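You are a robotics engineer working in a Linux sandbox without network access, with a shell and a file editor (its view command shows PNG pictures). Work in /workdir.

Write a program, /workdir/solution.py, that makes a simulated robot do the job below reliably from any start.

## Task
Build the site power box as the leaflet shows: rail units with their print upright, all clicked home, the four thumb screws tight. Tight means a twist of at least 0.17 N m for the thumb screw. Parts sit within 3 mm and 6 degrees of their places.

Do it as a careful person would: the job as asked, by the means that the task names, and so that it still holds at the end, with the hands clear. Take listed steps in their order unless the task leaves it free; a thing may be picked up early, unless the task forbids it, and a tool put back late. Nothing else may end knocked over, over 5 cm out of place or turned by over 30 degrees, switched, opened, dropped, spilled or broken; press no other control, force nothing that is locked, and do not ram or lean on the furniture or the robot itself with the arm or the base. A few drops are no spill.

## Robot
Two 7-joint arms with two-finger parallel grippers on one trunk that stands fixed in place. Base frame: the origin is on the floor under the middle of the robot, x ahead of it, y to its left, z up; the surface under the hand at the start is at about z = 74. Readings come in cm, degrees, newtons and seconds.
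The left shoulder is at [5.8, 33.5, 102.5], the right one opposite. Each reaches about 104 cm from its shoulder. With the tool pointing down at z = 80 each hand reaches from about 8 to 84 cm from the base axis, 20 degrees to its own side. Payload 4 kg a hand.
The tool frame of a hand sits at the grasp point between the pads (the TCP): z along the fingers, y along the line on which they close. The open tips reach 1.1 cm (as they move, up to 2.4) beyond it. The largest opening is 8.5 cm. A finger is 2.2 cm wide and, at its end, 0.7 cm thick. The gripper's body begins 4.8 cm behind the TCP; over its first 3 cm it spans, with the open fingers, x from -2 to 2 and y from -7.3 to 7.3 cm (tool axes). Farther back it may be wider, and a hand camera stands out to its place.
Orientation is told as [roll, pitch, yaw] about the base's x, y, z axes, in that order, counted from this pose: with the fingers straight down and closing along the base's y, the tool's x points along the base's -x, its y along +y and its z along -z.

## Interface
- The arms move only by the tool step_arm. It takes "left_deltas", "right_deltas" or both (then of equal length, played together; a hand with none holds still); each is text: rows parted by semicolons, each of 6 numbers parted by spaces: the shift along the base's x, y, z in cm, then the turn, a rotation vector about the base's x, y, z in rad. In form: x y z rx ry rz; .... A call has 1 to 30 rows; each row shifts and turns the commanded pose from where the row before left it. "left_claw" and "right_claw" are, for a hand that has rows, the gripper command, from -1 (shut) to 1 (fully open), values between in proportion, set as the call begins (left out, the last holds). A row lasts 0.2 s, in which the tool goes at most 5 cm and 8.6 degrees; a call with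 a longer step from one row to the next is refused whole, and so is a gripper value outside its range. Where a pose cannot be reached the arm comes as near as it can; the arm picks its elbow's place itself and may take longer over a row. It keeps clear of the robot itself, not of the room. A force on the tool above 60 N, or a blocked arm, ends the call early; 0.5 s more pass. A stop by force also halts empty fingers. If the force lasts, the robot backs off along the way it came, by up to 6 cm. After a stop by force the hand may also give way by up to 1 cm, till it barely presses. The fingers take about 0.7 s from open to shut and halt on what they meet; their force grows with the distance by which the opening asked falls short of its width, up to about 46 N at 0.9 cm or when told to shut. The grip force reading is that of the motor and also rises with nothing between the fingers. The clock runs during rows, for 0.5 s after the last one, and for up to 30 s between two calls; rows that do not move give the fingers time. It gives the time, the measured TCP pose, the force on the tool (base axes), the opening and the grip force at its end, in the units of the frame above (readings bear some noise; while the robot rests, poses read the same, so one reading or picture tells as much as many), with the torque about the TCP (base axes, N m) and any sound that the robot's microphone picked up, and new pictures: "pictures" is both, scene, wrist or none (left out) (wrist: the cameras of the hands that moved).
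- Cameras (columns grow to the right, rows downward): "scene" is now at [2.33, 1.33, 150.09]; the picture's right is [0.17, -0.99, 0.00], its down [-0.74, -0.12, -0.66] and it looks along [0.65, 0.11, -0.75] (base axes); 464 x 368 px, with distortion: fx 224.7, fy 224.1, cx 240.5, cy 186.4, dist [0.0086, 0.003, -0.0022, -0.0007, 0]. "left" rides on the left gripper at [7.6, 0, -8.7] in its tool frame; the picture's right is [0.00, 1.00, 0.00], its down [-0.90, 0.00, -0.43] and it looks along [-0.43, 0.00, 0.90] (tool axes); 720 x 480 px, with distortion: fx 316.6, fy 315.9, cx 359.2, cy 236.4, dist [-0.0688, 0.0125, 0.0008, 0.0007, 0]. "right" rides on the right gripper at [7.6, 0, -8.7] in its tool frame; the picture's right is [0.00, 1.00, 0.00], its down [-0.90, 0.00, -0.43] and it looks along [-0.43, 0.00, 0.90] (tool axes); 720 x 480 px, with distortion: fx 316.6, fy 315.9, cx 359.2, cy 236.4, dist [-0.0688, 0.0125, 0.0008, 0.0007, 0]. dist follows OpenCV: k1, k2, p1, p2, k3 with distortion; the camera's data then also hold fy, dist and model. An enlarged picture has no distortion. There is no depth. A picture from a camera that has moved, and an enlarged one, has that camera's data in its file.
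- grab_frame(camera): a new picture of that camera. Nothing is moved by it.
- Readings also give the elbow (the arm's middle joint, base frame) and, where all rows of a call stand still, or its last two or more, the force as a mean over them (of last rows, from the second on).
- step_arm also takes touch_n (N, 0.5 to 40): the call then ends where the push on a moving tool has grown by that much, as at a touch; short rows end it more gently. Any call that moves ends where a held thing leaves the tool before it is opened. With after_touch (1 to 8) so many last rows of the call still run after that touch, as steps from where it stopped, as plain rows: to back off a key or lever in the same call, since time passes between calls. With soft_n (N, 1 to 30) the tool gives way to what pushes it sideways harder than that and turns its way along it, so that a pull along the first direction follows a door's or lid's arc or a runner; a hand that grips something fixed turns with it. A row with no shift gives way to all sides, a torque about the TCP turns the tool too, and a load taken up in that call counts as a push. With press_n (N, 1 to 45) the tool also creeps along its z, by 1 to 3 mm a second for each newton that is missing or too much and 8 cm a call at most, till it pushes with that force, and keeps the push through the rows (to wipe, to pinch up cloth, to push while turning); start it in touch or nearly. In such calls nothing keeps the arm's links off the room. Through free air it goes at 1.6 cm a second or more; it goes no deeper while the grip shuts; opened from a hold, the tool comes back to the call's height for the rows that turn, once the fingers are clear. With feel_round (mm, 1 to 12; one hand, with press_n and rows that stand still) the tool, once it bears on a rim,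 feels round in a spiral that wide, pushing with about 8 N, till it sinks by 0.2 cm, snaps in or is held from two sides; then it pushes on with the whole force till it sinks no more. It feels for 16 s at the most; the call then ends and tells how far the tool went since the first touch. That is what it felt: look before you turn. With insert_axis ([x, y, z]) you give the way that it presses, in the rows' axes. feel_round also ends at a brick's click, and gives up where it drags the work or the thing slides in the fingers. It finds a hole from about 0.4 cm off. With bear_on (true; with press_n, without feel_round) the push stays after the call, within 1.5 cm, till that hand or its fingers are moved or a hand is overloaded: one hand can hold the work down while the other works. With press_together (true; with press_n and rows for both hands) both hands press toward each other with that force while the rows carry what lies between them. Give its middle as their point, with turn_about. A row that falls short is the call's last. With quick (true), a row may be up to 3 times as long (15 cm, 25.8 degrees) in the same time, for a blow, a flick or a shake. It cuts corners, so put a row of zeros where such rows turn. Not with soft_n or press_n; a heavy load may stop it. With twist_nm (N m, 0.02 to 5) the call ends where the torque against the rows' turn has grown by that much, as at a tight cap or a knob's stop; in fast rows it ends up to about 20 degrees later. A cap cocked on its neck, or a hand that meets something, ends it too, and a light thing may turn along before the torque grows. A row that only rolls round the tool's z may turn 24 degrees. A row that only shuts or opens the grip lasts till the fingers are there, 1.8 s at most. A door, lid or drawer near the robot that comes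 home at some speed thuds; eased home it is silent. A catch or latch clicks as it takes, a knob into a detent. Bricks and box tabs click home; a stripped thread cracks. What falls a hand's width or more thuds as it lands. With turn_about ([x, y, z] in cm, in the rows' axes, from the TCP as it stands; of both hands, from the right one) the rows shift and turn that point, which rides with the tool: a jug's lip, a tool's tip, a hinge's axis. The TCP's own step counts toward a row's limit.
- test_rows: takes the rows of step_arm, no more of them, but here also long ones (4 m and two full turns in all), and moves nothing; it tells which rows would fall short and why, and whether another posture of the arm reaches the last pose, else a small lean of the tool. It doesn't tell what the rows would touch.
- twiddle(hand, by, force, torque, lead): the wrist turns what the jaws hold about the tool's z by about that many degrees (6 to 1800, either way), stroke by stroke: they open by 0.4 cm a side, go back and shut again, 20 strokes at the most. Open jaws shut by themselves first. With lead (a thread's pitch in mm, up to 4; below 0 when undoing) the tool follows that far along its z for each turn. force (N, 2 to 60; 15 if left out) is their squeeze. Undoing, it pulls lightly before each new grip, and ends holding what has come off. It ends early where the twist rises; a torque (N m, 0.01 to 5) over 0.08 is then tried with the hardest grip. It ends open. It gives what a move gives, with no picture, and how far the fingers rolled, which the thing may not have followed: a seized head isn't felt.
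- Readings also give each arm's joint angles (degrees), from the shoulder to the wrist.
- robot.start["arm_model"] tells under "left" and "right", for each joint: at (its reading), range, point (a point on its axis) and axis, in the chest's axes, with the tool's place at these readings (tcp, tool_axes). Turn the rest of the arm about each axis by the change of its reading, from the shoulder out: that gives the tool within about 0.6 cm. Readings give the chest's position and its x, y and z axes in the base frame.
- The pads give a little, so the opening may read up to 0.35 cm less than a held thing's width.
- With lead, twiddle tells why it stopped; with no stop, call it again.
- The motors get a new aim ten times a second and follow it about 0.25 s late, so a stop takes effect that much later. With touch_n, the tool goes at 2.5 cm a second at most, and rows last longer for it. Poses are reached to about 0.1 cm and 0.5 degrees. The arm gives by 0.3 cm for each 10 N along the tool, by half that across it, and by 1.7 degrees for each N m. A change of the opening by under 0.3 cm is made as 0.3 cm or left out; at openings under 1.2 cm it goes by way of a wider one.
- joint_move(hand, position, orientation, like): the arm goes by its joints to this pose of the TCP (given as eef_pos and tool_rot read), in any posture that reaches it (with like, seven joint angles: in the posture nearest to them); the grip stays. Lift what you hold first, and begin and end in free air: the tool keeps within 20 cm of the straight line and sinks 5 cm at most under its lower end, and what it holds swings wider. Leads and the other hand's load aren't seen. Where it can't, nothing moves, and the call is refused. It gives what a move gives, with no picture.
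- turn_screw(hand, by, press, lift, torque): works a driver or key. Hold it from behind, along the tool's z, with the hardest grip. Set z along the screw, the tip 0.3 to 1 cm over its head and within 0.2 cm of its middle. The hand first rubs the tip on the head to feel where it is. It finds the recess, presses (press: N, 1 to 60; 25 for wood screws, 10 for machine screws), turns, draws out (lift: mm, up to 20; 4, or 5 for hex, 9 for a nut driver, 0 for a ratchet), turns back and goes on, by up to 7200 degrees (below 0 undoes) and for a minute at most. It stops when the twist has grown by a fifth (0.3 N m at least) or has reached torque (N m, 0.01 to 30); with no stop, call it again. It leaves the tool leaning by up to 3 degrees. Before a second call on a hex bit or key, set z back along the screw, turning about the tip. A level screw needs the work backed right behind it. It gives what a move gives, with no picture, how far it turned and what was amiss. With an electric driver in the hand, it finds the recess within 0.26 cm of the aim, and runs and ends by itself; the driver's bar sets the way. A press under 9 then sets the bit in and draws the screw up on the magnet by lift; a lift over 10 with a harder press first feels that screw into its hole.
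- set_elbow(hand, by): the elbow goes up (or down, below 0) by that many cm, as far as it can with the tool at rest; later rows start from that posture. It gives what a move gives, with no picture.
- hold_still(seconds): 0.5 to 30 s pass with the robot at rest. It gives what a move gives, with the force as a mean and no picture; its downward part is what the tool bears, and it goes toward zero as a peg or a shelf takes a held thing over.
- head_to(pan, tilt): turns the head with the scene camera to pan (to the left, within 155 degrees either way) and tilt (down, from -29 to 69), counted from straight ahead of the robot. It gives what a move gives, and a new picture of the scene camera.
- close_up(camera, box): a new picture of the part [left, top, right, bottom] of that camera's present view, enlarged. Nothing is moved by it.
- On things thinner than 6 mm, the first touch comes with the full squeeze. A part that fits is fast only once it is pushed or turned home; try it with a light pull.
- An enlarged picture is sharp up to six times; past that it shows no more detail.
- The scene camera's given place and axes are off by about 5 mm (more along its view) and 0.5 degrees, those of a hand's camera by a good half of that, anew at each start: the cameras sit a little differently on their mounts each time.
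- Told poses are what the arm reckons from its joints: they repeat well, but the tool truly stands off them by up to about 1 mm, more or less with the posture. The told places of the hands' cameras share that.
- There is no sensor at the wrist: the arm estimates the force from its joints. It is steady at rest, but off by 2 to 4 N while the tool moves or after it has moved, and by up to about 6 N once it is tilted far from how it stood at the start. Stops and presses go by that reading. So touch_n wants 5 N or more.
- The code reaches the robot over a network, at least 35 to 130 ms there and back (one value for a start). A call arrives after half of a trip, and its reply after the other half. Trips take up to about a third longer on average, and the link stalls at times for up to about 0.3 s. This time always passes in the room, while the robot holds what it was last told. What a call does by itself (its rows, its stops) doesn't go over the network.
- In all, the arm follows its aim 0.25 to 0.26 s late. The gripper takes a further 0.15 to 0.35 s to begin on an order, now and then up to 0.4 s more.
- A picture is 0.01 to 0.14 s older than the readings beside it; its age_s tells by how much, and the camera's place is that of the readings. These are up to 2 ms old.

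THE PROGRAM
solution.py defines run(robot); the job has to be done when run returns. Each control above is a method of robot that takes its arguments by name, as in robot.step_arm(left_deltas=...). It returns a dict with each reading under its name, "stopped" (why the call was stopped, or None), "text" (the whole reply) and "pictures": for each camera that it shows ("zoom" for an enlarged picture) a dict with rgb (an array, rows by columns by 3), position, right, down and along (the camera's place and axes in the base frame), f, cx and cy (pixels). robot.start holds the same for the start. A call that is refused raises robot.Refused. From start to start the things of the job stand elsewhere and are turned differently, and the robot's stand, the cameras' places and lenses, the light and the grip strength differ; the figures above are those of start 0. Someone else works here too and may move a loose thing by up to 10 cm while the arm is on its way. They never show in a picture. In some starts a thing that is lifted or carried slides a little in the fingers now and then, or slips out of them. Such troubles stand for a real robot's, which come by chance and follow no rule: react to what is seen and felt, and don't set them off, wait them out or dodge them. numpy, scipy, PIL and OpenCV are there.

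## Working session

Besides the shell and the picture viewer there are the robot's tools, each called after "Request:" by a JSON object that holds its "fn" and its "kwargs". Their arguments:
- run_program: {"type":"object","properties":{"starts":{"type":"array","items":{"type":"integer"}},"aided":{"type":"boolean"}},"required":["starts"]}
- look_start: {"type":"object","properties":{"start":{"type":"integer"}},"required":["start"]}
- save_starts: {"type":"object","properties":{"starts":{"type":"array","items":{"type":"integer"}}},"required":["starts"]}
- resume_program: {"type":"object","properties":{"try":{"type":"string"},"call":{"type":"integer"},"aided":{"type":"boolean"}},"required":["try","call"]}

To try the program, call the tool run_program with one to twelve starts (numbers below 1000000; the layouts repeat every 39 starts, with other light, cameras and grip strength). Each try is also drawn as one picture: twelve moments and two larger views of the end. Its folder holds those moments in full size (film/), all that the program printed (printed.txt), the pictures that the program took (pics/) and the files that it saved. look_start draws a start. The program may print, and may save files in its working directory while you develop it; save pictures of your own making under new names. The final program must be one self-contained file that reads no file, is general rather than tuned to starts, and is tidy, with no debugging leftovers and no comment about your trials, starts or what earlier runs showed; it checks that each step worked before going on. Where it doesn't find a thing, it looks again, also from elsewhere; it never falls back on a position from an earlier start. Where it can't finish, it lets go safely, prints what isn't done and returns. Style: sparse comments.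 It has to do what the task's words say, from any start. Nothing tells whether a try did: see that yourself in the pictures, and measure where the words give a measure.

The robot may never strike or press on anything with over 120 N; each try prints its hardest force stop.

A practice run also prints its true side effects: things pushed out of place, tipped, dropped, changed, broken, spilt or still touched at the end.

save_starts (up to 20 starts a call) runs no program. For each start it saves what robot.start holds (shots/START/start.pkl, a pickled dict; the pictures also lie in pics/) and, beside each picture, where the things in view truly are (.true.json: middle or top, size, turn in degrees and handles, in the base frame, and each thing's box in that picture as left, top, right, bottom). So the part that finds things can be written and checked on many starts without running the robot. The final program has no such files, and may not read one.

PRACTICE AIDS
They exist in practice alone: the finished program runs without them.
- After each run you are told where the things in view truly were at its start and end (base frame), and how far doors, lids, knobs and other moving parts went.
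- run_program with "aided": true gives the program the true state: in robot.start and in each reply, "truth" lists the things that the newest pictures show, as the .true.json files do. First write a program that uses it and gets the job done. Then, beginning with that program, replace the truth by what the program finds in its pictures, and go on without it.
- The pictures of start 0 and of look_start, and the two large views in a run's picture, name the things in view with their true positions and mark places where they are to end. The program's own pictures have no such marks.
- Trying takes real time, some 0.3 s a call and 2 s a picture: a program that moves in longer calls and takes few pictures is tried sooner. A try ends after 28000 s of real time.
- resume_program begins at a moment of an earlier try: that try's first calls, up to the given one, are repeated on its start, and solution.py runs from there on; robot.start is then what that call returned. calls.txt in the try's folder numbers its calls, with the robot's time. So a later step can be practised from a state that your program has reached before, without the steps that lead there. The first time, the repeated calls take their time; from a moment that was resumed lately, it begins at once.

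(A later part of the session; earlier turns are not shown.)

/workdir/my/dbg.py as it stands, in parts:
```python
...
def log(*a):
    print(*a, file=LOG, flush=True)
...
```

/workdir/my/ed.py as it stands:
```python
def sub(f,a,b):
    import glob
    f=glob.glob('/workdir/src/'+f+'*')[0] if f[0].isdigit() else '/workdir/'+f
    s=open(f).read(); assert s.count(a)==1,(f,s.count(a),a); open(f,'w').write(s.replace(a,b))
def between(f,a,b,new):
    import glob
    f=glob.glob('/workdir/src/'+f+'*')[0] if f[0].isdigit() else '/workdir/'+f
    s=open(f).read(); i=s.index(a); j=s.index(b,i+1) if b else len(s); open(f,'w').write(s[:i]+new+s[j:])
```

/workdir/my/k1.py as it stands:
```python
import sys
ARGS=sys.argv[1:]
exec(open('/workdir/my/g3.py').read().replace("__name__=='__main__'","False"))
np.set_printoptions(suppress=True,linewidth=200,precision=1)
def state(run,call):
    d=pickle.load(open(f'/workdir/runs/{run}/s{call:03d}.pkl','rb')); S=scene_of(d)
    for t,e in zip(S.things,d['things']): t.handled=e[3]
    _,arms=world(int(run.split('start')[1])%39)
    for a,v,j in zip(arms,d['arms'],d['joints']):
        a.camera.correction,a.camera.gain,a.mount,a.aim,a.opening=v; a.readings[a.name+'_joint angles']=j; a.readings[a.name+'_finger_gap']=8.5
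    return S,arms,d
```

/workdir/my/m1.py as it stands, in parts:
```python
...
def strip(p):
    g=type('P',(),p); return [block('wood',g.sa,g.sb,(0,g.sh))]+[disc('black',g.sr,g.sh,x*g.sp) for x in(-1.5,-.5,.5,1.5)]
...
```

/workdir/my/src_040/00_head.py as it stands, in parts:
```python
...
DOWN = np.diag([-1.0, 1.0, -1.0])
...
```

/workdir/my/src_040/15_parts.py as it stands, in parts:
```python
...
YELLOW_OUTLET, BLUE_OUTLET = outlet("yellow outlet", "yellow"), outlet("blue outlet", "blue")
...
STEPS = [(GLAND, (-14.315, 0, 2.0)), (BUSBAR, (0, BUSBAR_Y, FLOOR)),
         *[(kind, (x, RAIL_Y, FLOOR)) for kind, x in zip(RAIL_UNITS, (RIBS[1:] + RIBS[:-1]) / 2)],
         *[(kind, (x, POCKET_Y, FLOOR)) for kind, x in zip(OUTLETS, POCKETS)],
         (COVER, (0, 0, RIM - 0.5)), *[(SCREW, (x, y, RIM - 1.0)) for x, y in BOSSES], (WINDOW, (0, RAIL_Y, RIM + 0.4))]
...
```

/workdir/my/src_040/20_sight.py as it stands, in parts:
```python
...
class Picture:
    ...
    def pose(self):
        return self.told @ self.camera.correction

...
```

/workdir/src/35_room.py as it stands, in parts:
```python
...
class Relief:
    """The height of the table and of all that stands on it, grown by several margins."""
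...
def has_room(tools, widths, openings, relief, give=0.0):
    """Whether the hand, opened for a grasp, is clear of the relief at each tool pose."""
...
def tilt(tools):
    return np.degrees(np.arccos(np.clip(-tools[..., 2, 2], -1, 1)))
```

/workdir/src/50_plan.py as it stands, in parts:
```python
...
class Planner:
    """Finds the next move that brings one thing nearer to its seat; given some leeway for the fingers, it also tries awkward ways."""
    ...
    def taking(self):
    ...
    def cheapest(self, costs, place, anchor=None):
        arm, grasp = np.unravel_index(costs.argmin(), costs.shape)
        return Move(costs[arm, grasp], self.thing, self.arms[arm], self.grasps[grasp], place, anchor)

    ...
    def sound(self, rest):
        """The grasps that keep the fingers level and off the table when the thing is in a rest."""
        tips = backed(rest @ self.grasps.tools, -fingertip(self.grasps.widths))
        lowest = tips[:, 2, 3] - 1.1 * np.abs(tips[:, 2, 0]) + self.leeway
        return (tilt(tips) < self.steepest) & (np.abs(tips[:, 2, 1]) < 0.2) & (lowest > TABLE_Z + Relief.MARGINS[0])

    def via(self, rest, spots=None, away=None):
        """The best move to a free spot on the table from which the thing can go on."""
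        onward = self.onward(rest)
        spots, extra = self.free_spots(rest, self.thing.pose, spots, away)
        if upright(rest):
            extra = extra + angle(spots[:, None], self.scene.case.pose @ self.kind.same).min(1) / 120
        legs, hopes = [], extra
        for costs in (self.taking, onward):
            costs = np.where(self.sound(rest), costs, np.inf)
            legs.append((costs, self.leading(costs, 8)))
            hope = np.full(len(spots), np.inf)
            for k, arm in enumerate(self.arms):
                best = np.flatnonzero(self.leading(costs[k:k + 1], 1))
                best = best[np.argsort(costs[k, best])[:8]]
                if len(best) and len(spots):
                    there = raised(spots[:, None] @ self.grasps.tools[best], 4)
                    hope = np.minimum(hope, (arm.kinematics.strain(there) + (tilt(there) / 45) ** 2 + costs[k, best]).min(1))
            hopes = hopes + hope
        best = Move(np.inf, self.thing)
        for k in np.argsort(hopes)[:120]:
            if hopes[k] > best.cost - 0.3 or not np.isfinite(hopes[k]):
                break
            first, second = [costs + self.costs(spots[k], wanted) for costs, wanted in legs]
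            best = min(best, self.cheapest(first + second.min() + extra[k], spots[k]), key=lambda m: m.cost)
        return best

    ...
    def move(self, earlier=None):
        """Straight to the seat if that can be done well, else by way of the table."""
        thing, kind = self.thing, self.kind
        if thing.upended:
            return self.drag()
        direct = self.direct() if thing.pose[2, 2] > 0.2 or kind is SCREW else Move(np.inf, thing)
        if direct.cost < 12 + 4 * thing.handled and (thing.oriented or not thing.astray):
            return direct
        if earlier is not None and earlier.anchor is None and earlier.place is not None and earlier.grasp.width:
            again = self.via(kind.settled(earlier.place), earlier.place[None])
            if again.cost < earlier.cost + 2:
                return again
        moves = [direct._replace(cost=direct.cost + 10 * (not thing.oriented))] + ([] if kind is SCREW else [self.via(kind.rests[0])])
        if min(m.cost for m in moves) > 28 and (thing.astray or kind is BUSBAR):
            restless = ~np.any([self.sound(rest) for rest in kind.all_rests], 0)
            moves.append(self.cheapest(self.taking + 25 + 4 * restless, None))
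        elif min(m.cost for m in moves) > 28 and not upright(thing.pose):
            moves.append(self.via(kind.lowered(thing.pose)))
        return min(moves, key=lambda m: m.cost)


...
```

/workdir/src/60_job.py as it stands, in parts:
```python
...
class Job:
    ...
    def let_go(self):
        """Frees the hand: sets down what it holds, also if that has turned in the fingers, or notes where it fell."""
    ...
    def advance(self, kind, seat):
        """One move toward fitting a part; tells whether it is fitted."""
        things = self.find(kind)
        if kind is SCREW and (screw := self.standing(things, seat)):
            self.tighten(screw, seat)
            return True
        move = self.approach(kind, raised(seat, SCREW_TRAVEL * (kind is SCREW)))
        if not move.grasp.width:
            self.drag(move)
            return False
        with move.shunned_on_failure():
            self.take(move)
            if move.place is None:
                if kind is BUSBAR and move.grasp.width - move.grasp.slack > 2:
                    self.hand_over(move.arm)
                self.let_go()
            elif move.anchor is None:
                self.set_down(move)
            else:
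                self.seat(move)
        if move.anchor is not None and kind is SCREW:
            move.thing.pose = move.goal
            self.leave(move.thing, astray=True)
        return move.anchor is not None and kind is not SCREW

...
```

Request:
{"fn": "run_program", "kwargs": {"starts": [460,461,462,463,464,465,466,467], "aided": true}}

```text
start 460: the program ran to its end; ended at 2253 s after 1031 calls; force stops 0; side effects: none; picture: runs/045_start460/film.png
truly, at the start (base frame, cm): power box case middle [65.0, 10.0, 76.7], turned -90.0 degrees; copper busbar middle [43.5, 15.2, 75.4], turned 78.0 degrees; cable gland middle [42.7, 44.2, 75.7], turned 6.0 degrees; power box cover middle [69.3, 46.6, 76.2], turned 67.0 degrees; main switch middle [80.3, 4.7, 75.8], turned -163.0 degrees; earth leakage trip middle [80.8, -29.6, 75.8], turned -161.0 degrees; surge arrester middle [70.5, -41.9, 74.9], turned -144.0 degrees; supply lamp middle [58.4, -29.8, 74.9], turned 81.0 degrees; circuit breaker middle [79.4, 17.5, 74.9], turned 150.0 degrees; circuit breaker middle [59.4, -38.4, 74.9], turned -8.0 degrees; circuit breaker middle [48.5, -28.1, 74.9], turned -7.0 degrees; neutral block middle [69.3, -27.9, 74.9], turned 20.0 degrees; earth block middle [64.0, -14.7, 74.9], turned -1.0 degrees; yellow site outlet middle [49.4, -8.2, 76.6], turned 157.0 degrees; blue site outlet middle [44.5, -18.2, 76.6], turned 8.0 degrees; blue site outlet middle [76.9, -17.3, 76.6], turned -112.0 degrees
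truly, at the end (base frame, cm): power box case middle [65.2, 10.0, 76.7], turned -90.0 degrees; copper busbar middle [64.5, 10.1, 76.0], turned 90.0 degrees; cable gland middle [65.3, 24.4, 77.7], turned -91.0 degrees; power box cover middle [65.2, 10.0, 81.0], turned -90.0 degrees; main switch middle [69.4, 19.7, 78.0], turned -90.0 degrees; earth leakage trip middle [69.4, 15.7, 78.0], turned -90.0 degrees; surge arrester middle [69.4, 12.6, 77.6], turned -91.0 degrees; supply lamp middle [69.4, 10.4, 77.6], turned -90.0 degrees; circuit breaker middle [69.4, 3.8, 78.0], turned -90.0 degrees; circuit breaker middle [69.4, 6.0, 78.0], turned -90.0 degrees; circuit breaker middle [69.4, 8.2, 78.0], turned -90.0 degrees; neutral block middle [69.3, 1.6, 77.6], turned -90.0 degrees; earth block middle [69.3, -0.6, 77.6], turned -90.0 degrees; yellow site outlet middle [59.8, 17.7, 78.5], turned -90.0 degrees; blue site outlet middle [59.7, 2.5, 78.5], turned -90.0 degrees; blue site outlet middle [59.8, 10.1, 78.5], turned -90.0 degrees
The power box is built.
calls 1028 cpu 379 real 3674
calls 1031 cpu 380 real 3679

start 461: the program ran to its end; ended at 2538 s after 1140 calls; force stops 0; side effects: none; picture: runs/045_start461/film.png
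truly, at the start (base frame, cm): power box case middle [61.0, 16.6, 76.7], turned -81.0 degrees; copper busbar middle [38.1, 24.2, 75.4], turned -108.0 degrees; cable gland middle [33.4, 36.5, 75.7], turned -63.0 degrees; power box cover middle [60.3, 55.0, 76.2], turned 80.0 degrees; main switch middle [59.6, -35.4, 75.8], turned 179.0 degrees; earth leakage trip middle [60.8, -8.9, 75.8], turned -2.0 degrees; surge arrester middle [68.3, -23.7, 77.0], turned -15.0 degrees; supply lamp middle [30.0, -21.6, 74.9], turned -173.0 degrees; circuit breaker middle [48.9, -4.0, 77.4], turned -115.0 degrees; circuit breaker middle [70.8, -8.5, 74.9], turned 15.0 degrees; circuit breaker middle [53.4, -36.1, 74.9], turned 11.0 degrees; neutral block middle [52.0, -24.8, 74.9], turned 43.0 degrees; earth block middle [33.1, -32.9, 74.9], turned 5.0 degrees; yellow site outlet middle [30.9, 1.5, 76.6], turned -121.0 degrees; blue site outlet middle [42.9, -18.9, 76.6], turned 103.0 degrees; blue site outlet middle [44.1, -35.6, 76.6], turned 7.0 degrees
truly, at the end (base frame, cm): power box case middle [63.3, 13.9, 76.7], turned -78.0 degrees; copper busbar middle [62.6, 13.8, 76.0], turned -78.0 degrees; cable gland middle [60.2, 27.9, 77.7], turned -78.0 degrees; power box cover middle [63.4, 13.9, 81.0], turned -78.0 degrees; main switch middle [65.4, 24.3, 78.0], turned -78.0 degrees; earth leakage trip middle [66.2, 20.4, 78.0], turned -78.0 degrees; surge arrester middle [66.9, 17.3, 77.6], turned -78.0 degrees; supply lamp middle [67.4, 15.2, 77.6], turned -78.0 degrees; circuit breaker middle [67.8, 13.0, 78.0], turned -78.0 degrees; circuit breaker middle [68.3, 10.9, 78.0], turned -78.0 degrees; circuit breaker middle [68.8, 8.7, 78.0], turned -78.0 degrees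; neutral block middle [69.2, 6.6, 77.6], turned -78.0 degrees; earth block middle [69.7, 4.4, 77.6], turned -78.0 degrees; yellow site outlet middle [56.4, 20.2, 78.5], turned -78.0 degrees; blue site outlet middle [59.7, 5.3, 78.5], turned -78.0 degrees; blue site outlet middle [58.1, 12.8, 78.5], turned -78.0 degrees
The power box is built.
calls 1137 cpu 484 real 4092
calls 1140 cpu 484 real 4096

start 462: the program ran to its end; ended at 2821 s after 1295 calls; force stops 0; side effects: none; picture: runs/045_start462/film.png
truly, at the start (base frame, cm): power box case middle [60.0, 10.0, 76.7], turned -90.0 degrees; copper busbar middle [51.5, 29.1, 75.4], turned 178.0 degrees; cable gland middle [39.3, 28.9, 75.7], turned -16.0 degrees; power box cover middle [73.9, 48.8, 76.2], turned -24.0 degrees; main switch middle [74.8, -5.9, 75.8], turned 1.0 degrees; earth leakage trip middle [48.1, -37.0, 75.8], turned -63.0 degrees; surge arrester middle [83.3, -18.4, 74.9], turned 63.0 degrees; supply lamp middle [72.9, -26.6, 74.9], turned 141.0 degrees; circuit breaker middle [62.4, -9.2, 74.9], turned 69.0 degrees; circuit breaker middle [39.0, 10.9, 74.9], turned 64.0 degrees; circuit breaker middle [56.8, -19.8, 74.9], turned 180.0 degrees; neutral block middle [62.4, -41.7, 74.9], turned 115.0 degrees; earth block middle [46.3, -15.6, 74.9], turned -115.0 degrees; yellow site outlet middle [37.6, -10.1, 76.6], turned -96.0 degrees; blue site outlet middle [64.6, -17.8, 76.6], turned 104.0 degrees; blue site outlet middle [46.5, -24.9, 76.6], turned -55.0 degrees
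truly, at the end (base frame, cm): power box case middle [60.0, 10.1, 76.7], turned -90.0 degrees; copper busbar middle [59.3, 10.1, 76.0], turned 90.0 degrees; cable gland middle [60.1, 24.4, 77.7], turned -90.0 degrees; power box cover middle [60.1, 10.1, 81.0], turned -90.0 degrees; main switch middle [64.2, 19.8, 78.0], turned -90.0 degrees; earth leakage trip middle [64.2, 15.8, 78.0], turned -90.0 degrees; surge arrester middle [64.2, 12.7, 77.6], turned -90.0 degrees; supply lamp middle [64.2, 10.5, 77.6], turned -90.0 degrees; circuit breaker middle [64.2, 3.9, 78.0], turned -90.0 degrees; circuit breaker middle [64.2, 8.3, 78.0], turned -90.0 degrees; circuit breaker middle [64.2, 6.1, 78.0], turned -90.0 degrees; neutral block middle [64.2, 1.7, 77.6], turned -90.0 degrees; earth block middle [64.2, -0.5, 77.6], turned -90.0 degrees; yellow site outlet middle [54.6, 17.7, 78.5], turned -90.0 degrees; blue site outlet middle [54.6, 10.1, 78.5], turned -90.0 degrees; blue site outlet middle [54.6, 2.5, 78.5], turned -90.0 degrees
The power box is built.
calls 1287 cpu 510 real 4352
calls 1290 cpu 511 real 4357

start 463: the program ran to its end; ended at 1928 s after 854 calls; force stops 0; side effects: none; picture: runs/045_start463/film.png
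truly, at the start (base frame, cm): power box case middle [55.0, 0.0, 76.7], turned -90.0 degrees; copper busbar middle [34.7, 1.4, 75.4], turned -93.0 degrees; cable gland middle [41.8, 9.2, 75.7], turned -4.0 degrees; power box cover middle [58.7, 37.7, 76.2], turned -87.0 degrees; main switch middle [69.7, 1.7, 75.8], turned -19.0 degrees; earth leakage trip middle [40.3, -50.8, 75.8], turned 8.0 degrees; surge arrester middle [44.0, -28.5, 74.9], turned 2.0 degrees; supply lamp middle [59.0, -32.2, 74.9], turned -14.0 degrees; circuit breaker middle [69.7, -15.3, 74.9], turned 6.0 degrees; circuit breaker middle [70.3, -38.3, 74.9], turned 152.0 degrees; circuit breaker middle [32.1, -35.4, 74.9], turned 154.0 degrees; neutral block middle [48.1, -38.5, 74.9], turned 52.0 degrees; earth block middle [60.2, -50.0, 74.9], turned -110.0 degrees; yellow site outlet middle [43.4, -19.8, 76.6], turned -16.0 degrees; blue site outlet middle [31.4, -16.3, 76.6], turned 180.0 degrees; blue site outlet middle [58.1, -42.1, 76.6], turned -161.0 degrees
truly, at the end (base frame, cm): power box case middle [55.0, 0.0, 76.7], turned -90.0 degrees; copper busbar middle [54.3, 0.0, 76.0], turned 90.0 degrees; cable gland middle [54.9, 14.3, 77.7], turned 90.0 degrees; power box cover middle [58.7, 37.7, 76.2], turned -87.0 degrees; main switch middle [59.2, 9.7, 78.0], turned -90.0 degrees; earth leakage trip middle [59.2, 5.7, 78.0], turned -90.0 degrees; surge arrester middle [59.2, 2.6, 77.6], turned -90.0 degrees; supply lamp middle [59.2, 0.4, 77.6], turned -90.0 degrees; circuit breaker middle [59.2, -6.2, 78.0], turned -90.0 degrees; circuit breaker middle [59.2, -1.8, 78.0], turned -90.0 degrees; circuit breaker middle [59.2, -4.0, 78.0], turned -90.0 degrees; neutral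 block middle [59.2, -8.4, 77.6], turned -90.0 degrees; earth block middle [59.2, -10.6, 77.6], turned -90.0 degrees; yellow site outlet middle [70.8, -12.5, 77.9], turned -180.0 degrees; blue site outlet middle [31.4, -16.3, 76.6], turned 180.0 degrees; blue site outlet middle [58.1, -42.1, 76.6], turned -161.0 degrees
Stopped: injected drop 539.
Not done: yellow outlet not fitted, blue outlet not fitted, blue outlet not fitted, cover not fitted, thumb screw not tight, thumb screw not tight, thumb screw not tight, thumb screw not tight, window not fitted
calls 850 cpu 558 real 2754
calls 853 cpu 558 real 2761

start 464: the program ran to its end; ended at 2601 s after 1194 calls; force stops 0; side effects: none; picture: runs/045_start464/film.png
truly, at the start (base frame, cm): power box case middle [65.0, 0.0, 76.7], turned -90.0 degrees; copper busbar middle [45.7, -1.8, 75.4], turned -90.0 degrees; cable gland middle [49.8, 16.4, 75.7], turned 158.0 degrees; power box cover middle [68.7, 38.3, 76.2], turned -95.0 degrees; main switch middle [79.0, -15.6, 75.8], turned -176.0 degrees; earth leakage trip middle [77.7, -26.2, 75.8], turned 119.0 degrees; surge arrester middle [76.7, -52.1, 74.9], turned 39.0 degrees; supply lamp middle [72.1, -37.2, 74.9], turned -42.0 degrees; circuit breaker middle [53.5, -48.5, 74.9], turned 30.0 degrees; circuit breaker middle [60.9, -29.4, 74.9], turned -155.0 degrees; circuit breaker middle [63.4, -20.4, 74.9], turned -77.0 degrees; neutral block middle [43.8, -46.0, 74.9], turned 89.0 degrees; earth block middle [88.5, -38.9, 74.9], turned -166.0 degrees; yellow site outlet middle [60.8, -50.8, 76.6], turned 108.0 degrees; blue site outlet middle [45.6, -34.3, 76.6], turned 70.0 degrees; blue site outlet middle [57.1,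 -37.7, 76.6], turned 58.0 degrees
truly, at the end (base frame, cm): power box case middle [65.1, 0.1, 76.7], turned -91.0 degrees; copper busbar middle [64.3, 0.1, 76.0], turned 90.0 degrees; cable gland middle [65.2, 14.3, 77.7], turned 89.0 degrees; power box cover middle [65.1, 0.1, 81.0], turned -90.0 degrees; main switch middle [69.4, 9.7, 78.0], turned -91.0 degrees; earth leakage trip middle [69.3, 5.7, 78.0], turned -91.0 degrees; surge arrester middle [69.3, 2.6, 77.6], turned -90.0 degrees; supply lamp middle [69.3, 0.4, 77.6], turned -90.0 degrees; circuit breaker middle [69.2, -6.2, 78.0], turned -90.0 degrees; circuit breaker middle [69.2, -4.0, 78.0], turned -90.0 degrees; circuit breaker middle [69.3, -1.8, 78.0], turned -91.0 degrees; neutral block middle [69.2, -8.4, 77.6], turned -91.0 degrees; earth block middle [69.2, -10.6, 77.6], turned -90.0 degrees; yellow site outlet middle [59.7, 7.7, 78.5], turned -91.0 degrees; blue site outlet middle [59.6, -7.5, 78.5], turned -91.0 degrees; blue site outlet middle [59.7, 0.1, 78.5], turned -91.0 degrees
The power box is built.
calls 1184 cpu 453 real 4258
calls 1187 cpu 454 real 4264

start 465: the program ran to its end; ended at 2601 s after 1198 calls; force stops 0; side effects: none; picture: runs/045_start465/film.png
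truly, at the start (base frame, cm): power box case middle [61.3, 5.0, 76.7], turned -90.0 degrees; copper busbar middle [39.1, 2.5, 75.4], turned -95.0 degrees; cable gland middle [38.5, 18.1, 75.7], turned 94.0 degrees; power box cover middle [69.3, 43.2, 76.2], turned -111.0 degrees; main switch middle [73.9, -17.2, 75.8], turned 69.0 degrees; earth leakage trip middle [61.3, -23.5, 75.8], turned -24.0 degrees; surge arrester middle [63.1, -51.8, 74.9], turned 33.0 degrees; supply lamp middle [49.6, -51.0, 74.9], turned 160.0 degrees; circuit breaker middle [38.8, -14.6, 74.9], turned 4.0 degrees; circuit breaker middle [36.6, -33.2, 74.9], turned -125.0 degrees; circuit breaker middle [51.2, -22.0, 74.9], turned -176.0 degrees; neutral block middle [74.2, -29.3, 74.9], turned 75.0 degrees; earth block middle [88.6, -33.2, 74.9], turned -22.0 degrees; yellow site outlet middle [49.1, -32.6, 76.6], turned -98.0 degrees; blue site outlet middle [62.8, -38.3, 76.6], turned -127.0 degrees; blue site outlet middle [48.9, -41.4, 76.6], turned -170.0 degrees
truly, at the end (base frame, cm): power box case middle [61.2, 5.1, 76.7], turned -90.0 degrees; copper busbar middle [60.5, 5.1, 76.0], turned 90.0 degrees; cable gland middle [61.1, 19.5, 77.7], turned -90.0 degrees; power box cover middle [61.2, 5.1, 81.0], turned -90.0 degrees; main switch middle [65.4, 14.8, 78.0], turned -89.0 degrees; earth leakage trip middle [65.4, 10.8, 78.0], turned -90.0 degrees; surge arrester middle [65.4, 7.7, 77.6], turned -90.0 degrees; supply lamp middle [65.4, 5.5, 77.6], turned -90.0 degrees; circuit breaker middle [65.4, 3.3, 78.0], turned -90.0 degrees; circuit breaker middle [65.4, 1.1, 78.0], turned -90.0 degrees; circuit breaker middle [65.4, -1.1, 78.0], turned -90.0 degrees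; neutral block middle [65.5, -3.3, 77.6], turned -90.0 degrees; earth block middle [65.5, -5.5, 77.6], turned -90.0 degrees; yellow site outlet middle [55.8, 12.7, 78.5], turned -89.0 degrees; blue site outlet middle [55.8, -2.5, 78.5], turned -90.0 degrees; blue site outlet middle [55.8, 5.1, 78.5], turned -90.0 degrees
The power box is built.
calls 1191 cpu 427 real 3919
calls 1194 cpu 427 real 3925

start 466: the program ran to its end; ended at 1734 s after 761 calls; force stops 0; side effects: none; picture: runs/045_start466/film.png
truly, at the start (base frame, cm): power box case middle [68.5, 8.5, 76.7], turned -92.0 degrees; copper busbar middle [46.5, 16.1, 75.4], turned -93.0 degrees; cable gland middle [49.5, 36.9, 75.7], turned -108.0 degrees; power box cover middle [81.2, 48.3, 76.2], turned 160.0 degrees; main switch middle [75.3, -26.4, 75.8], turned -177.0 degrees; earth leakage trip middle [88.8, -21.2, 75.8], turned -85.0 degrees; surge arrester middle [66.3, -28.5, 74.9], turned -57.0 degrees; supply lamp middle [68.5, -16.5, 74.9], turned -90.0 degrees; circuit breaker middle [67.0, -10.7, 77.4], turned -85.0 degrees; circuit breaker middle [58.9, -20.5, 74.9], turned -176.0 degrees; circuit breaker middle [56.8, -42.7, 74.9], turned -95.0 degrees; neutral block middle [86.7, -30.1, 74.9], turned 92.0 degrees; earth block middle [68.1, -37.5, 74.9], turned 99.0 degrees; yellow site outlet middle [50.6, -11.4, 77.9], turned -73.0 degrees; blue site outlet middle [50.3, -20.8, 76.6], turned -3.0 degrees; blue site outlet middle [49.2, -29.1, 76.6], turned 87.0 degrees
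truly, at the end (base frame, cm): power box case middle [68.6, 8.5, 76.7], turned -92.0 degrees; copper busbar middle [67.9, 8.6, 76.0], turned 88.0 degrees; cable gland middle [69.1, 22.8, 77.7], turned 88.0 degrees; power box cover middle [81.2, 48.3, 76.2], turned 160.0 degrees; main switch middle [73.1, 18.1, 78.0], turned -92.0 degrees; earth leakage trip middle [73.0, 14.1, 78.0], turned -92.0 degrees; surge arrester middle [72.9, 11.0, 77.6], turned -92.0 degrees; supply lamp middle [72.8, 8.8, 77.6], turned -92.0 degrees; circuit breaker middle [72.7, 6.6, 78.0], turned -92.0 degrees; circuit breaker middle [72.7, 4.4, 78.0], turned -92.0 degrees; circuit breaker middle [72.6, 2.2, 78.0], turned -92.0 degrees; neutral block middle [72.5, 0.0, 77.6], turned -92.0 degrees; earth block middle [72.4, -2.2, 77.6], turned -92.0 degrees; yellow site outlet middle [68.8, 32.6, 77.9], turned -32.0 degrees; blue site outlet middle [50.3, -20.8, 76.6], turned -3.0 degrees; blue site outlet middle [49.2, -29.1, 76.6], turned 87.0 degrees
Stopped: injected drop 453.
Not done: yellow outlet not fitted, blue outlet not fitted, blue outlet not fitted, cover not fitted, thumb screw not tight, thumb screw not tight, thumb screw not tight, thumb screw not tight, window not fitted
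calls 758 cpu 527 real 2488
calls 761 cpu 528 real 2493

start 467: the program ran to its end; ended at 3134 s after 1427 calls; force stops 0; side effects: none; picture: runs/045_start467/film.png
truly, at the start (base frame, cm): power box case middle [70.0, -5.0, 76.7], turned -90.0 degrees; copper busbar middle [46.7, -4.5, 75.4], turned 94.0 degrees; cable gland middle [48.6, 33.4, 75.7], turned 5.0 degrees; power box cover middle [77.3, 29.3, 76.2], turned -95.0 degrees; main switch middle [76.5, -53.0, 75.8], turned -26.0 degrees; earth leakage trip middle [66.1, -60.1, 75.8], turned 8.0 degrees; surge arrester middle [93.5, -35.2, 74.9], turned 23.0 degrees; supply lamp middle [57.5, -28.2, 74.9], turned 171.0 degrees; circuit breaker middle [77.3, -35.4, 74.9], turned -152.0 degrees; circuit breaker middle [68.9, -25.5, 74.9], turned 149.0 degrees; circuit breaker middle [65.9, -40.6, 74.9], turned -90.0 degrees; neutral block middle [55.2, -58.0, 74.9], turned -160.0 degrees; earth block middle [45.7, -53.3, 74.9], turned 178.0 degrees; yellow site outlet middle [49.1, -21.0, 76.6], turned 95.0 degrees; blue site outlet middle [48.9, -32.0, 76.6], turned 83.0 degrees; blue site outlet middle [52.0, -43.6, 76.6], turned 23.0 degrees
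truly, at the end (base frame, cm): power box case middle [70.0, -4.8, 76.7], turned -90.0 degrees; copper busbar middle [69.3, -4.7, 76.0], turned -90.0 degrees; cable gland middle [70.1, 9.6, 77.7], turned 90.0 degrees; power box cover middle [70.0, -4.8, 81.0], turned -90.0 degrees; main switch middle [74.2, 4.9, 78.0], turned -90.0 degrees; earth leakage trip middle [74.2, 0.9, 78.0], turned -90.0 degrees; surge arrester middle [74.2, -2.2, 77.6], turned -90.0 degrees; supply lamp middle [74.2, -4.4, 77.6], turned -90.0 degrees; circuit breaker middle [74.2, -11.0, 78.0], turned -90.0 degrees; circuit breaker middle [74.2, -6.6, 78.0], turned -90.0 degrees; circuit breaker middle [74.2, -8.8, 78.0], turned -90.0 degrees; neutral block middle [74.2, -13.2, 77.6], turned -91.0 degrees; earth block middle [74.2, -15.4, 77.6], turned -90.0 degrees; yellow site outlet middle [64.6, 2.8, 78.5], turned -90.0 degrees; blue site outlet middle [64.6, -4.8, 78.5], turned -90.0 degrees; blue site outlet middle [64.6, -12.4, 78.5], turned -90.0 degrees
The power box is built.
calls 1423 cpu 625 real 4754
calls 1426 cpu 626 real 4760
```

```bash
cd /workdir; for r in 045_start463 045_start466; do sed -n '/^== yellow/,$p' runs/$r/log.txt | grep -E "^(TAKE|NOTE|FAILED|  hold)" | cut -c1-150 | head -40; echo -----; done; grep -h "PINCH" runs/045_*/log.txt | cut -c1-120; grep -hc INJECT runs/045_*/log.txt | tr '\n' ' '
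```

```text
TAKE yellow outlet left  cost 5.5 w4.4 tilt 20/60 [ 47.08 -20.95  75.94] t80 h164  -> [ 49.9 -19.6  74. ] t0 h-90
  hold 0.97 [-0.01  0.03  0.01] [ 0.1 -0.1 -0.2] e[ 0.   0.1 -0. ]
TAKE yellow outlet right  cost 0.9 w4.4 tilt 0/0 [ 49.86 -19.87  74.  ] t0 h90  -> seat
NOTE INJECT yello [2. 4. 9.]
FAILED injected drop 539 
NOTE lost@539 yello 0.80
NOTE hunt@548 yello 0.90/1.16 [71.  -1.1 77.8] z[-0. -0. -1.]A e[-0.  -0.1 -0.1] 9s
TAKE yellow outlet left  cost 28.0 w3.4 tilt 45/-1 [71.02 -1.06 81.81] t0 h43 astray -> any
  hold 0.92 [0.03 0.06 0.1 ] [-0.1  0.2  0.2] e[ 0.  -0.  -0.1]
NOTE lost@561 yello 0.92
NOTE hunt@568 yello 0.91/1.10 [ 71.  -12.7  77.8] z[ 0. -0. -1.]A e[-0.  -0.1 -0.1] 8s
TAKE yellow outlet right  cost 27.4 w4.0 tilt 45/-1 [ 71.02 -12.72  81.79] t0 h0 astray -> any
  hold 0.96 [-0.05  0.05  0.06] [-0.1 -0.1  0.3] e[ 0.  -0.1 -0.1]
NOTE lost@582 yello 0.96
NOTE hunt@590 yello 0.86/1.15 [ 70.9 -12.7  77.8] z[ 0.  0. -1.]A e[-0.  -0.1 -0.1] 8s
TAKE yellow outlet right  cost 27.4 w4.0 tilt 45/-1 [ 70.93 -12.68  81.78] t0 h-179 astray -> any
  hold 0.95 [-0.02  0.08  0.03] [-0.1 -0.1  0.3] e[ 0.1 -0.1 -0. ]
NOTE lost@602 yello 0.95
NOTE hunt@608 yello 0.91/1.21 [ 70.8 -12.5  77.9] z[ 0. -0. -1.]A e[ 0.  -0.1 -0. ] 8s
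TAKE yellow outlet right  cost 27.4 w4.0 tilt 45/-1 [ 70.86 -12.56  81.8 ] t0 h0 astray -> any
  hold 0.94 [-0.07  0.03  0.05] [-0.1 -0.4  0.3] e[ 0.  -0.1 -0.1]
NOTE lost@620 yello 0.94
NOTE hunt@628 yello 0.87/1.16 [ 70.9 -12.6  77.8] z[ 0. -0. -1.]A e[ 0.  -0.1 -0.1] 7s
TAKE yellow outlet right  cost 27.4 w4.0 tilt 45/-1 [ 70.98 -12.58  81.79] t0 h1 astray -> any
  hold 0.94 [-0.07  0.12  0.05] [ 0.1 -0.1  0.2] e[ 0.1 -0.  -0.1]
NOTE lost@640 yello 0.94
NOTE hunt@648 yello 0.87/1.16 [ 70.9 -12.6  77.9] z[ 0. -0. -1.]A e[-0.  -0.1 -0. ] 7s
TAKE yellow outlet right  cost 27.4 w4.0 tilt 45/-1 [ 70.9  -12.64  81.78] t0 h0 astray -> any
  hold 0.95 [0.   0.08 0.04] [0.2 0.1 0.2] e[ 0.1 -0.  -0.1]
NOTE lost@660 yello 0.95
NOTE hunt@668 yello 0.86/1.15 [ 70.9 -12.7  77.8] z[ 0. -0. -1.]A e[ 0.1 -0.1 -0.1] 7s
TAKE yellow outlet right  cost 27.4 w4.0 tilt 45/-1 [ 70.9  -12.72  81.77] t0 h0 astray -> any
  hold 0.94 [-0.03  0.07  0.07] [ 0.2 -0.   0.1] e[ 0.1 -0.1 -0.1]
NOTE lost@680 yello 0.94
NOTE hunt@688 yello 0.90/1.23 [ 70.9 -12.6  77.8] z[ 0. -0. -1.]A e[-0.  -0.1 -0.1] 8s
TAKE yellow outlet right  cost 27.4 w4.0 tilt 46/-1 [ 70.93 -12.67  81.78] t1 h0 astray -> any
  hold 0.93 [-0.05  0.09  0.05] [ 0.1 -0.4  0.2] e[ 0.1 -0.1 -0.1]
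NOTE lost@700 yello 0.93
NOTE hunt@706 yello 0.88/1.17 [ 70.8 -12.5  77.8] z[ 0. -0. -1.]A e[-0.  -0.1 -0.1] 7s
TAKE yellow outlet right  cost 27.4 w4.0 tilt 45/-1 [ 70.82 -12.56  81.79] t0 h0 astray -> any
-----
TAKE yellow outlet left  cost 1.0 w4.4 tilt 0/0 [ 50.62 -11.49  74.  ] t0 h-73  -> seat
NOTE INJECT yello [-6. -6.  7.]
FAILED injected drop 453 
NOTE lost@453 yello 0.99
NOTE hunt@460 yello 0.83/0.53 [64.8 18.8 77.8] z[-0.1 -1.   0.1]A e[0.  0.  0.1] 13s
TAKE yellow outlet left  cost 26.8 w4.0 tilt 16/-1 [61.77 16.52 77.4 ] t84 h-53 astray -> any
NOTE lost@467 yello 0.88
NOTE hunt@474 yello 0.88/1.19 [67.7 30.7 78. ] z[ 0. -0. -1.]A e[-0.1 -0.   0.1] 5s
TAKE yellow outlet left  cost 27.9 w4.0 tilt 45/-1 [67.76 30.69 81.88] t0 h126 astray -> any
  hold 0.95 [-0.05 -0.01  0.05] [-0.2  0.2  0.2] e[ 0.  0. -0.]
NOTE lost@486 yello 0.95
NOTE hunt@492 yello 0.91/1.23 [68.8 32.5 77.9] z[-0.  0. -1.]A e[-0.1  0.   0. ] 5s
TAKE yellow outlet left  cost 27.4 w4.0 tilt 46/-1 [68.87 32.49 81.87] t1 h-31 astray -> any
  hold 0.91 [0.01 0.03 0.09] [-0.  -0.1 -0. ] e[-0. -0. -0.]
NOTE lost@504 yello 0.91
NOTE hunt@510 yello 0.92/1.25 [68.8 32.5 77.9] z[ 0. -0. -1.]A e[ 0.  0. -0.] 5s
TAKE yellow outlet left  cost 27.4 w4.0 tilt 45/-1 [68.85 32.5  81.88] t1 h149 astray -> any
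  hold 0.94 [-0.05  0.01  0.08] [ 0.   0.1 -0.1] e[ 0.   0.1 -0. ]
NOTE lost@522 yello 0.94
NOTE hunt@528 yello 0.95/1.29 [68.8 32.6 77.9] z[ 0. -0. -1.]A e[-0. -0. -0.] 5s
TAKE yellow outlet left  cost 27.4 w4.0 tilt 45/-1 [68.81 32.53 81.89] t0 h148 astray -> any
  hold 0.96 [-0.01  0.02  0.04] [-0.4  0.1  0.3] e[-0.  0.  0.]
NOTE lost@540 yello 0.96
NOTE hunt@546 yello 0.94/1.29 [68.8 32.6 77.9] z[ 0. -0. -1.]A e[-0.  0. -0.] 5s
TAKE yellow outlet left  cost 27.4 w4.0 tilt 45/-1 [68.79 32.61 81.88] t1 h148 astray -> any
  hold 0.93 [-0.07  0.01  0.17] [-0.1  0.1 -0. ] e[ 0. -0. -0.]
NOTE lost@558 yello 0.93
NOTE hunt@564 yello 0.94/1.27 [68.8 32.6 77.9] z[-0.  0. -1.]A e[ 0. -0. -0.] 6s
TAKE yellow outlet left  cost 27.4 w4.0 tilt 45/-1 [68.84 32.58 81.88] t1 h-31 astray -> any
  hold 0.96 [-0.02  0.01 -0.  ] [-0.3  0.1  0.1] e[-0. -0. -0.]
NOTE lost@576 yello 0.96
NOTE hunt@582 yello 0.93/1.27 [68.7 32.6 77.9] z[ 0.  0. -1.]A e[ 0. -0.  0.] 6s
TAKE yellow outlet left  cost 27.4 w4.0 tilt 45/-1 [68.73 32.52 81.89] t0 h148 astray -> any
  hold 0.93 [-0.09 -0.01  0.16] [-0.4 -0.2  0.4] e[-0. -0.  0.]
NOTE lost@594 yello 0.93
NOTE hunt@600 yello 0.93/1.28 [68.8 32.6 77.9] z[ 0.  0. -1.]A e[ 0. -0.  0.] 5s
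TAKE yellow outlet left  cost 27.4 w4.0 tilt 45/-1 [68.86 32.52 81.89] t0 h149 astray -> any
  hold 0.92 [-0.    0.    0.09] [-0.1 -0.3  0.1] e[0.1 0.  0. ]
NOTE lost@612 yello 0.92
NOTE hunt@618 yello 0.93/1.26 [68.8 32.6 77.9] z[ 0.  0. -1.]A e[-0. -0. -0.] 5s
-----
TAKE thumb screw left PINCH cost 7.2 w3.0 tilt 15/-1 [61.18 11.15 81.11] t88 h-177 astray -> any
TAKE earth block left PINCH cost 3.2 w5.0 tilt 0/-1 [ 52.09 -11.88  76.75] t87 h99 astray -> any
TAKE window right PINCH cost 5.7 w6.2 tilt 15/-1 [68.   -1.04 80.64] t8 h-89 astray -> any
TAKE thumb screw left PINCH cost 2.3 w1.5 tilt 0/-1 [52.87  0.11 83.71] t0 h-162 astray -> any
TAKE surge arrester right PINCH cost 5.9 w5.8 tilt 30/-1 [84.19 -1.38 74.9 ] t90 h-96  -> any
TAKE thumb screw right PINCH cost 3.5 w1.5 tilt 0/-1 [64.07 -8.66 82.77] t12 h114 astray -> any
TAKE thumb screw left PINCH cost 13.6 w2.2 tilt 47/-1 [91.6   0.29 75.1 ] t90 h112  -> any
TAKE thumb screw right PINCH cost 5.6 w3.0 tilt 15/-1 [66.65 -7.26 80.66] t85 h-55 astray -> any
4 8 9 6 11 9 4 10 
```

```bash
cd /workdir && ls runs/045_start463/s5*.pkl runs/045_start463/s6[0-2]*.pkl && cat > my/w3.py <<'EOF'
exec(open('/workdir/my/k1.py').read())
S,arms,d=state('045_start463',582); t=next(t for t in S.things if t.kind is YELLOW_OUTLET); t.pose=pose((70.9,-12.7,81.8),DOWN); t.astray=True
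P=Planner(S,arms,t,pose(STEPS[11][1]),leeway=0.1); G=P.grasps; bare=Relief(S.table,[]); print(np.round([r[2,:3] for r in t.kind.all_rests],2).tolist())
tk=P.taking.min(0)
for f in np.unique(G.families[np.isfinite(tk)]):
    k=np.flatnonzero((G.families==f)&np.isfinite(tk)); out=[]
    for r in t.kind.all_rests:
        T=pose((60,0,0))@r@G.tools[k]; s=P.sound(r)[k]; h=has_room(T,G.widths[k],G.openings[k],bare,.1)
        if (s|h&(tilt(T)<70)).any(): out.append('t%.0f sound %d room %d'%(tilt(T[0]),s.sum(),h.sum()))
    print(f,'w',G.widths[k[0]],'n',len(k),'tilt %.0f'%tilt(t.pose@G.tools[k[0]]),'cost %.1f'%tk[k].min(),out)
EOF
python my/w3.py | head -70
```

```text
runs/045_start463/s501.pkl
runs/045_start463/s515.pkl
runs/045_start463/s528.pkl
runs/045_start463/s540.pkl
runs/045_start463/s561.pkl
runs/045_start463/s582.pkl
runs/045_start463/s602.pkl
runs/045_start463/s620.pkl
[[0.0, 0.0, 1.0], [0.0, 0.0, 1.0], [0.0, 0.0, 1.0], [0.0, 0.0, 1.0], [-0.98, 0.0, 0.17], [0.98, 0.0, 0.17], [-0.0, 0.98, 0.17], [0.0, -0.98, 0.17], [0.0, 0.97, 0.24], [0.0, -0.97, 0.24], [0.97, 0.0, 0.24], [-0.97, -0.0, 0.24]]
12072 w 3.4 n 14 tilt 52 cost 5.5 ['t48 sound 14 room 14', 't52 sound 14 room 0']
12232 w 3.4 n 80 tilt 45 cost 4.3 ['t55 sound 62 room 12', 't59 sound 60 room 0']
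12312 w 4.0 n 74 tilt 45 cost 3.0 ['t55 sound 60 room 10', 't59 sound 58 room 0']
12386 w 4.0 n 74 tilt 45 cost 4.0 ['t55 sound 60 room 60', 't59 sound 58 room 58']
12460 w 4.0 n 74 tilt 52 cost 3.5 ['t48 sound 60 room 48', 't52 sound 58 room 18']
12534 w 4.0 n 74 tilt 52 cost 4.4 ['t48 sound 60 room 60', 't52 sound 58 room 58']
12608 w 4.0 n 72 tilt 60 cost 4.0 ['t40 sound 60 room 60', 't44 sound 56 room 56']
12680 w 4.0 n 72 tilt 60 cost 4.8 ['t40 sound 60 room 60', 't44 sound 56 room 56']
12752 w 4.0 n 72 tilt 68 cost 4.6 ['t33 sound 62 room 62', 't36 sound 56 room 56']
12824 w 4.0 n 8 tilt 68 cost 6.5 ['t33 sound 8 room 8', 't36 sound 6 room 6']
12896 w 4.0 n 74 tilt 75 cost 5.3 ['t25 sound 64 room 64', 't29 sound 60 room 60']
14310 w 4.0 n 14 tilt 75 cost 6.5 ['t25 sound 14 room 14', 't29 sound 12 room 12']
14384 w 4.0 n 8 tilt 68 cost 6.8 ['t33 sound 8 room 8', 't36 sound 6 room 6']
14456 w 4.0 n 72 tilt 68 cost 5.7 ['t33 sound 62 room 62', 't36 sound 56 room 56']
14528 w 4.0 n 72 tilt 60 cost 5.2 ['t40 sound 60 room 60', 't44 sound 56 room 56']
14600 w 4.0 n 72 tilt 60 cost 5.2 ['t40 sound 60 room 60', 't44 sound 56 room 56']
14672 w 4.0 n 74 tilt 52 cost 4.7 ['t48 sound 60 room 60', 't52 sound 58 room 58']
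14746 w 4.0 n 74 tilt 52 cost 4.7 ['t48 sound 60 room 48', 't52 sound 58 room 18']
14820 w 4.0 n 74 tilt 45 cost 4.4 ['t55 sound 60 room 60', 't59 sound 58 room 58']
14894 w 4.0 n 74 tilt 45 cost 4.4 ['t55 sound 60 room 10', 't59 sound 58 room 0']
14968 w 3.4 n 100 tilt 30 cost 3.2 ['t70 sound 78 room 18', 't74 sound 76 room 4']
15068 w 3.4 n 100 tilt 30 cost 3.0 ['t70 sound 78 room 0', 't74 sound 76 room 0']
15168 w 3.4 n 102 tilt 23 cost 3.0 []
15270 w 3.4 n 102 tilt 23 cost 3.0 []
15372 w 3.4 n 104 tilt 15 cost 2.8 []
15476 w 3.4 n 104 tilt 15 cost 2.8 []
15580 w 3.4 n 106 tilt 8 cost 3.0 []
15686 w 3.4 n 106 tilt 8 cost 2.7 []
15792 w 3.4 n 106 tilt 0 cost 3.4 []
15898 w 3.4 n 94 tilt 0 cost 2.8 []
16004 w 3.4 n 24 tilt 8 cost 7.8 []
16110 w 3.4 n 24 tilt 8 cost 6.8 []
21124 w 4.0 n 94 tilt 30 cost 5.9 ['t70 sound 76 room 16', 't74 sound 74 room 4']
21218 w 4.0 n 94 tilt 30 cost 5.9 ['t70 sound 76 room 0', 't74 sound 74 room 0']
21312 w 4.0 n 8 tilt 23 cost 9.4 []
21408 w 4.0 n 8 tilt 23 cost 9.4 []
21504 w 4.0 n 100 tilt 15 cost 5.4 []
21606 w 4.0 n 100 tilt 15 cost 5.4 []
21708 w 4.0 n 102 tilt 8 cost 3.4 []
21810 w 4.0 n 102 tilt 8 cost 3.5 []
21912 w 4.0 n 102 tilt 0 cost 2.5 []
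22014 w 4.0 n 102 tilt 0 cost 2.8 []
22116 w 4.0 n 102 tilt 8 cost 2.3 []
22218 w 4.0 n 102 tilt 8 cost 2.7 []
22320 w 4.0 n 102 tilt 15 cost 2.3 []
22422 w 4.0 n 102 tilt 15 cost 2.8 []
22524 w 4.0 n 96 tilt 23 cost 2.3 []
22620 w 4.0 n 96 tilt 23 cost 2.9 []
22716 w 4.0 n 94 tilt 30 cost 2.4 ['t70 sound 76 room 0', 't74 sound 74 room 0']
22810 w 4.0 n 94 tilt 30 cost 3.1 ['t70 sound 76 room 16', 't74 sound 74 room 4']
22904 w 5.4 n 43 tilt 45 cost 4.5 ['t55 sound 43 room 14', 't59 sound 43 room 0']
22978 w 5.4 n 43 tilt 45 cost 5.5 ['t55 sound 43 room 43', 't59 sound 43 room 43']
23052 w 5.4 n 45 tilt 52 cost 5.0 ['t48 sound 45 room 45', 't52 sound 45 room 24']
23128 w 5.4 n 45 tilt 52 cost 5.9 ['t48 sound 45 room 45', 't52 sound 45 room 45']
23204 w 5.4 n 39 tilt 60 cost 6.0 ['t40 sound 39 room 39', 't44 sound 39 room 39']
23360 w 5.4 n 35 tilt 68 cost 7.0 ['t33 sound 35 room 35', 't36 sound 35 room 35']
23516 w 5.4 n 1 tilt 75 cost 10.8 ['t25 sound 1 room 1', 't29 sound 1 room 1']
```

```bash
cd /workdir && cat > /tmp/e.py <<'EOF'
from ed import *
sub('50','''            restless = ~np.any([self.sound(rest) for rest in kind.all_rests], 0)
            moves.append(self.cheapest(self.taking + 25 + 4 * restless, None))
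''','''            moves.append(self.cheapest(self.taking + 25 + 4 * (1 + thing.handled) * ~self.restful(), None))
''')
sub('50','''    def via(self, rest, spots=None, away=None):''','''    def restful(self):
        """The grasps with which the thing can be taken and then put down in a rest."""
        bare, found = Relief(self.scene.table, []), np.zeros(len(self.grasps), bool)
        for rest in self.kind.all_rests:
            tools = rest @ self.grasps.tools
            chosen = np.flatnonzero(self.sound(rest) & (tilt(tools) < 68) & np.isfinite(self.taking).any(0) & ~found)
            found[chosen] = has_room(tools[chosen], self.grasps.widths[chosen], self.grasps.openings[chosen], bare, -0.1)
        return found

    def via(self, rest, spots=None, away=None):''')
sub('60','''                self.let_go()
            elif move.anchor is None:''','''                self.let_go()
                move.thing.shunned += [(move.arm, move.grasp.family)] * (move.thing.pose is None)
            elif move.anchor is None:''')
EOF
PYTHONPATH=/workdir/my python /tmp/e.py; cat > my/chains.py <<'EOF'
import sys,glob,re
for d in sorted(glob.glob('/workdir/runs/%s_start*'%sys.argv[1])):
    L=open(d+'/log.txt').read().split('\n'); steps=[]; n=0
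    for l in L:
        if l.startswith('== '):
            k=l[3:].split(' at ')[0]
            if not steps or steps[-1][0]!=k: steps.append([k,l.split()[-5],''])
        elif not steps: continue
        elif l.startswith('TAKE'): steps[-1][2]+='P' if 'PINCH' in l else 'S' if l.endswith('seat') else 'A' if l.endswith('any') else 'V'
        elif 'NOTE DRAG' in l: steps[-1][2]+='D'
        elif 'NOTE stroke' in l: steps[-1][2]+='t '
        elif l.startswith('FAILED'): steps[-1][2]+='i' if 'inject' in l else 'd' if 'held thing left' in l else '['+re.sub(r'^the ','',l[7:].strip())[:38]+']'
    print(d[14:],' | '.join('%s@%s %s'%(k[:7],c,s) for k,c,s in steps if len(s)>2))
EOF
python my/chains.py 045
```

```text
045_start460 busbar@39 SiS | main sw@74 VSiS | circuit@201 VSVSDV[fingers met something at the circuit b]DVVS | neutral@319 VVS | earth b@357 VdVVdVVS | yellow @439 VSiS | blue ou@483 VVSiSVS | thumb s@576 St SdSt VSt VSt 
045_start461 busbar@61 SiS | earth l@118 VVS | surge a@163 SiAVS | circuit@250 SVVSVS | earth b@356 VVSiVS | yellow @425 VSiAVS | blue ou@497 VVSVS | cover@563 SiS | thumb s@592 SiDDPSt VSt SiASt VSt  | window@1105 SiS
045_start462 cable g@26 SiS[cable gland does not go into its place]AVS | main sw@189 VVSiVS | earth l@259 VSiS | surge a@311 VVS | circuit@376 VSiAVVSVSiAAAVSVVS | neutral@613 VSiS | blue ou@712 VSVS | cover@764 SiS | thumb s@793 DSt VSiVSt VSiASt VSt  | window@1255 SiS
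045_start463 cable g@29 SiVS | busbar@75 SiAS | main sw@128 VVS | earth l@168 VSiVS | circuit@275 VVSiAVSVVSVS | earth b@447 VSiPVS | yellow @515 VSiAAAAAAAAAAAAAAAA
045_start464 cable g@24 SiS | busbar@56 SiS | main sw@93 VVSiS | surge a@178 VVS | supply @220 VVSiVS | circuit@288 VSVVSiAVVSVVS | neutral@442 VSiS | earth b@484 V[right arm finds no way]VS | yellow @524 VSiVS | blue ou@583 VSVSiS | cover@654 SiS | thumb s@687 St St St SiASt  | window@1085 SiPS[window does not go into its place]S
045_start465 cable g@29 SiA[fingers did not close on the cable gla]VS | busbar@86 SiAS | main sw@138 VVSiAVVS[fingers met something at the main swit]S | supply @298 VVS | circuit@339 VSVSVVSiVS | neutral@463 VVS | earth b@500 VVSiAVS | yellow @589 VSiS | blue ou@636 VSVS | thumb s@700 SiASt SiPDASt VSt VSt  | window@1157 SiS
045_start466 cable g@24 SiVS | busbar@66 SiS | earth l@130 VVS | circuit@226 SVVSVS | neutral@304 VVS | earth b@343 VSiAAVVS | yellow @442 SiAAAAAAAAAAAAAAAAA
045_start467 cable g@26 SiS | main sw@73 VVS | earth l@110 V[fingers did not close on the earth lea]VVS | surge a@161 VVSiPVVS | supply @262 VSiVVS | circuit@340 VVSVSVSiAAAAAAAAAVS | neutral@636 VSiS | earth b@679 VSiS | blue ou@745 VSVSiS | cover@811 SiS | thumb s@842 St VSt SiPDSt DDDDPSiPSt 
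```

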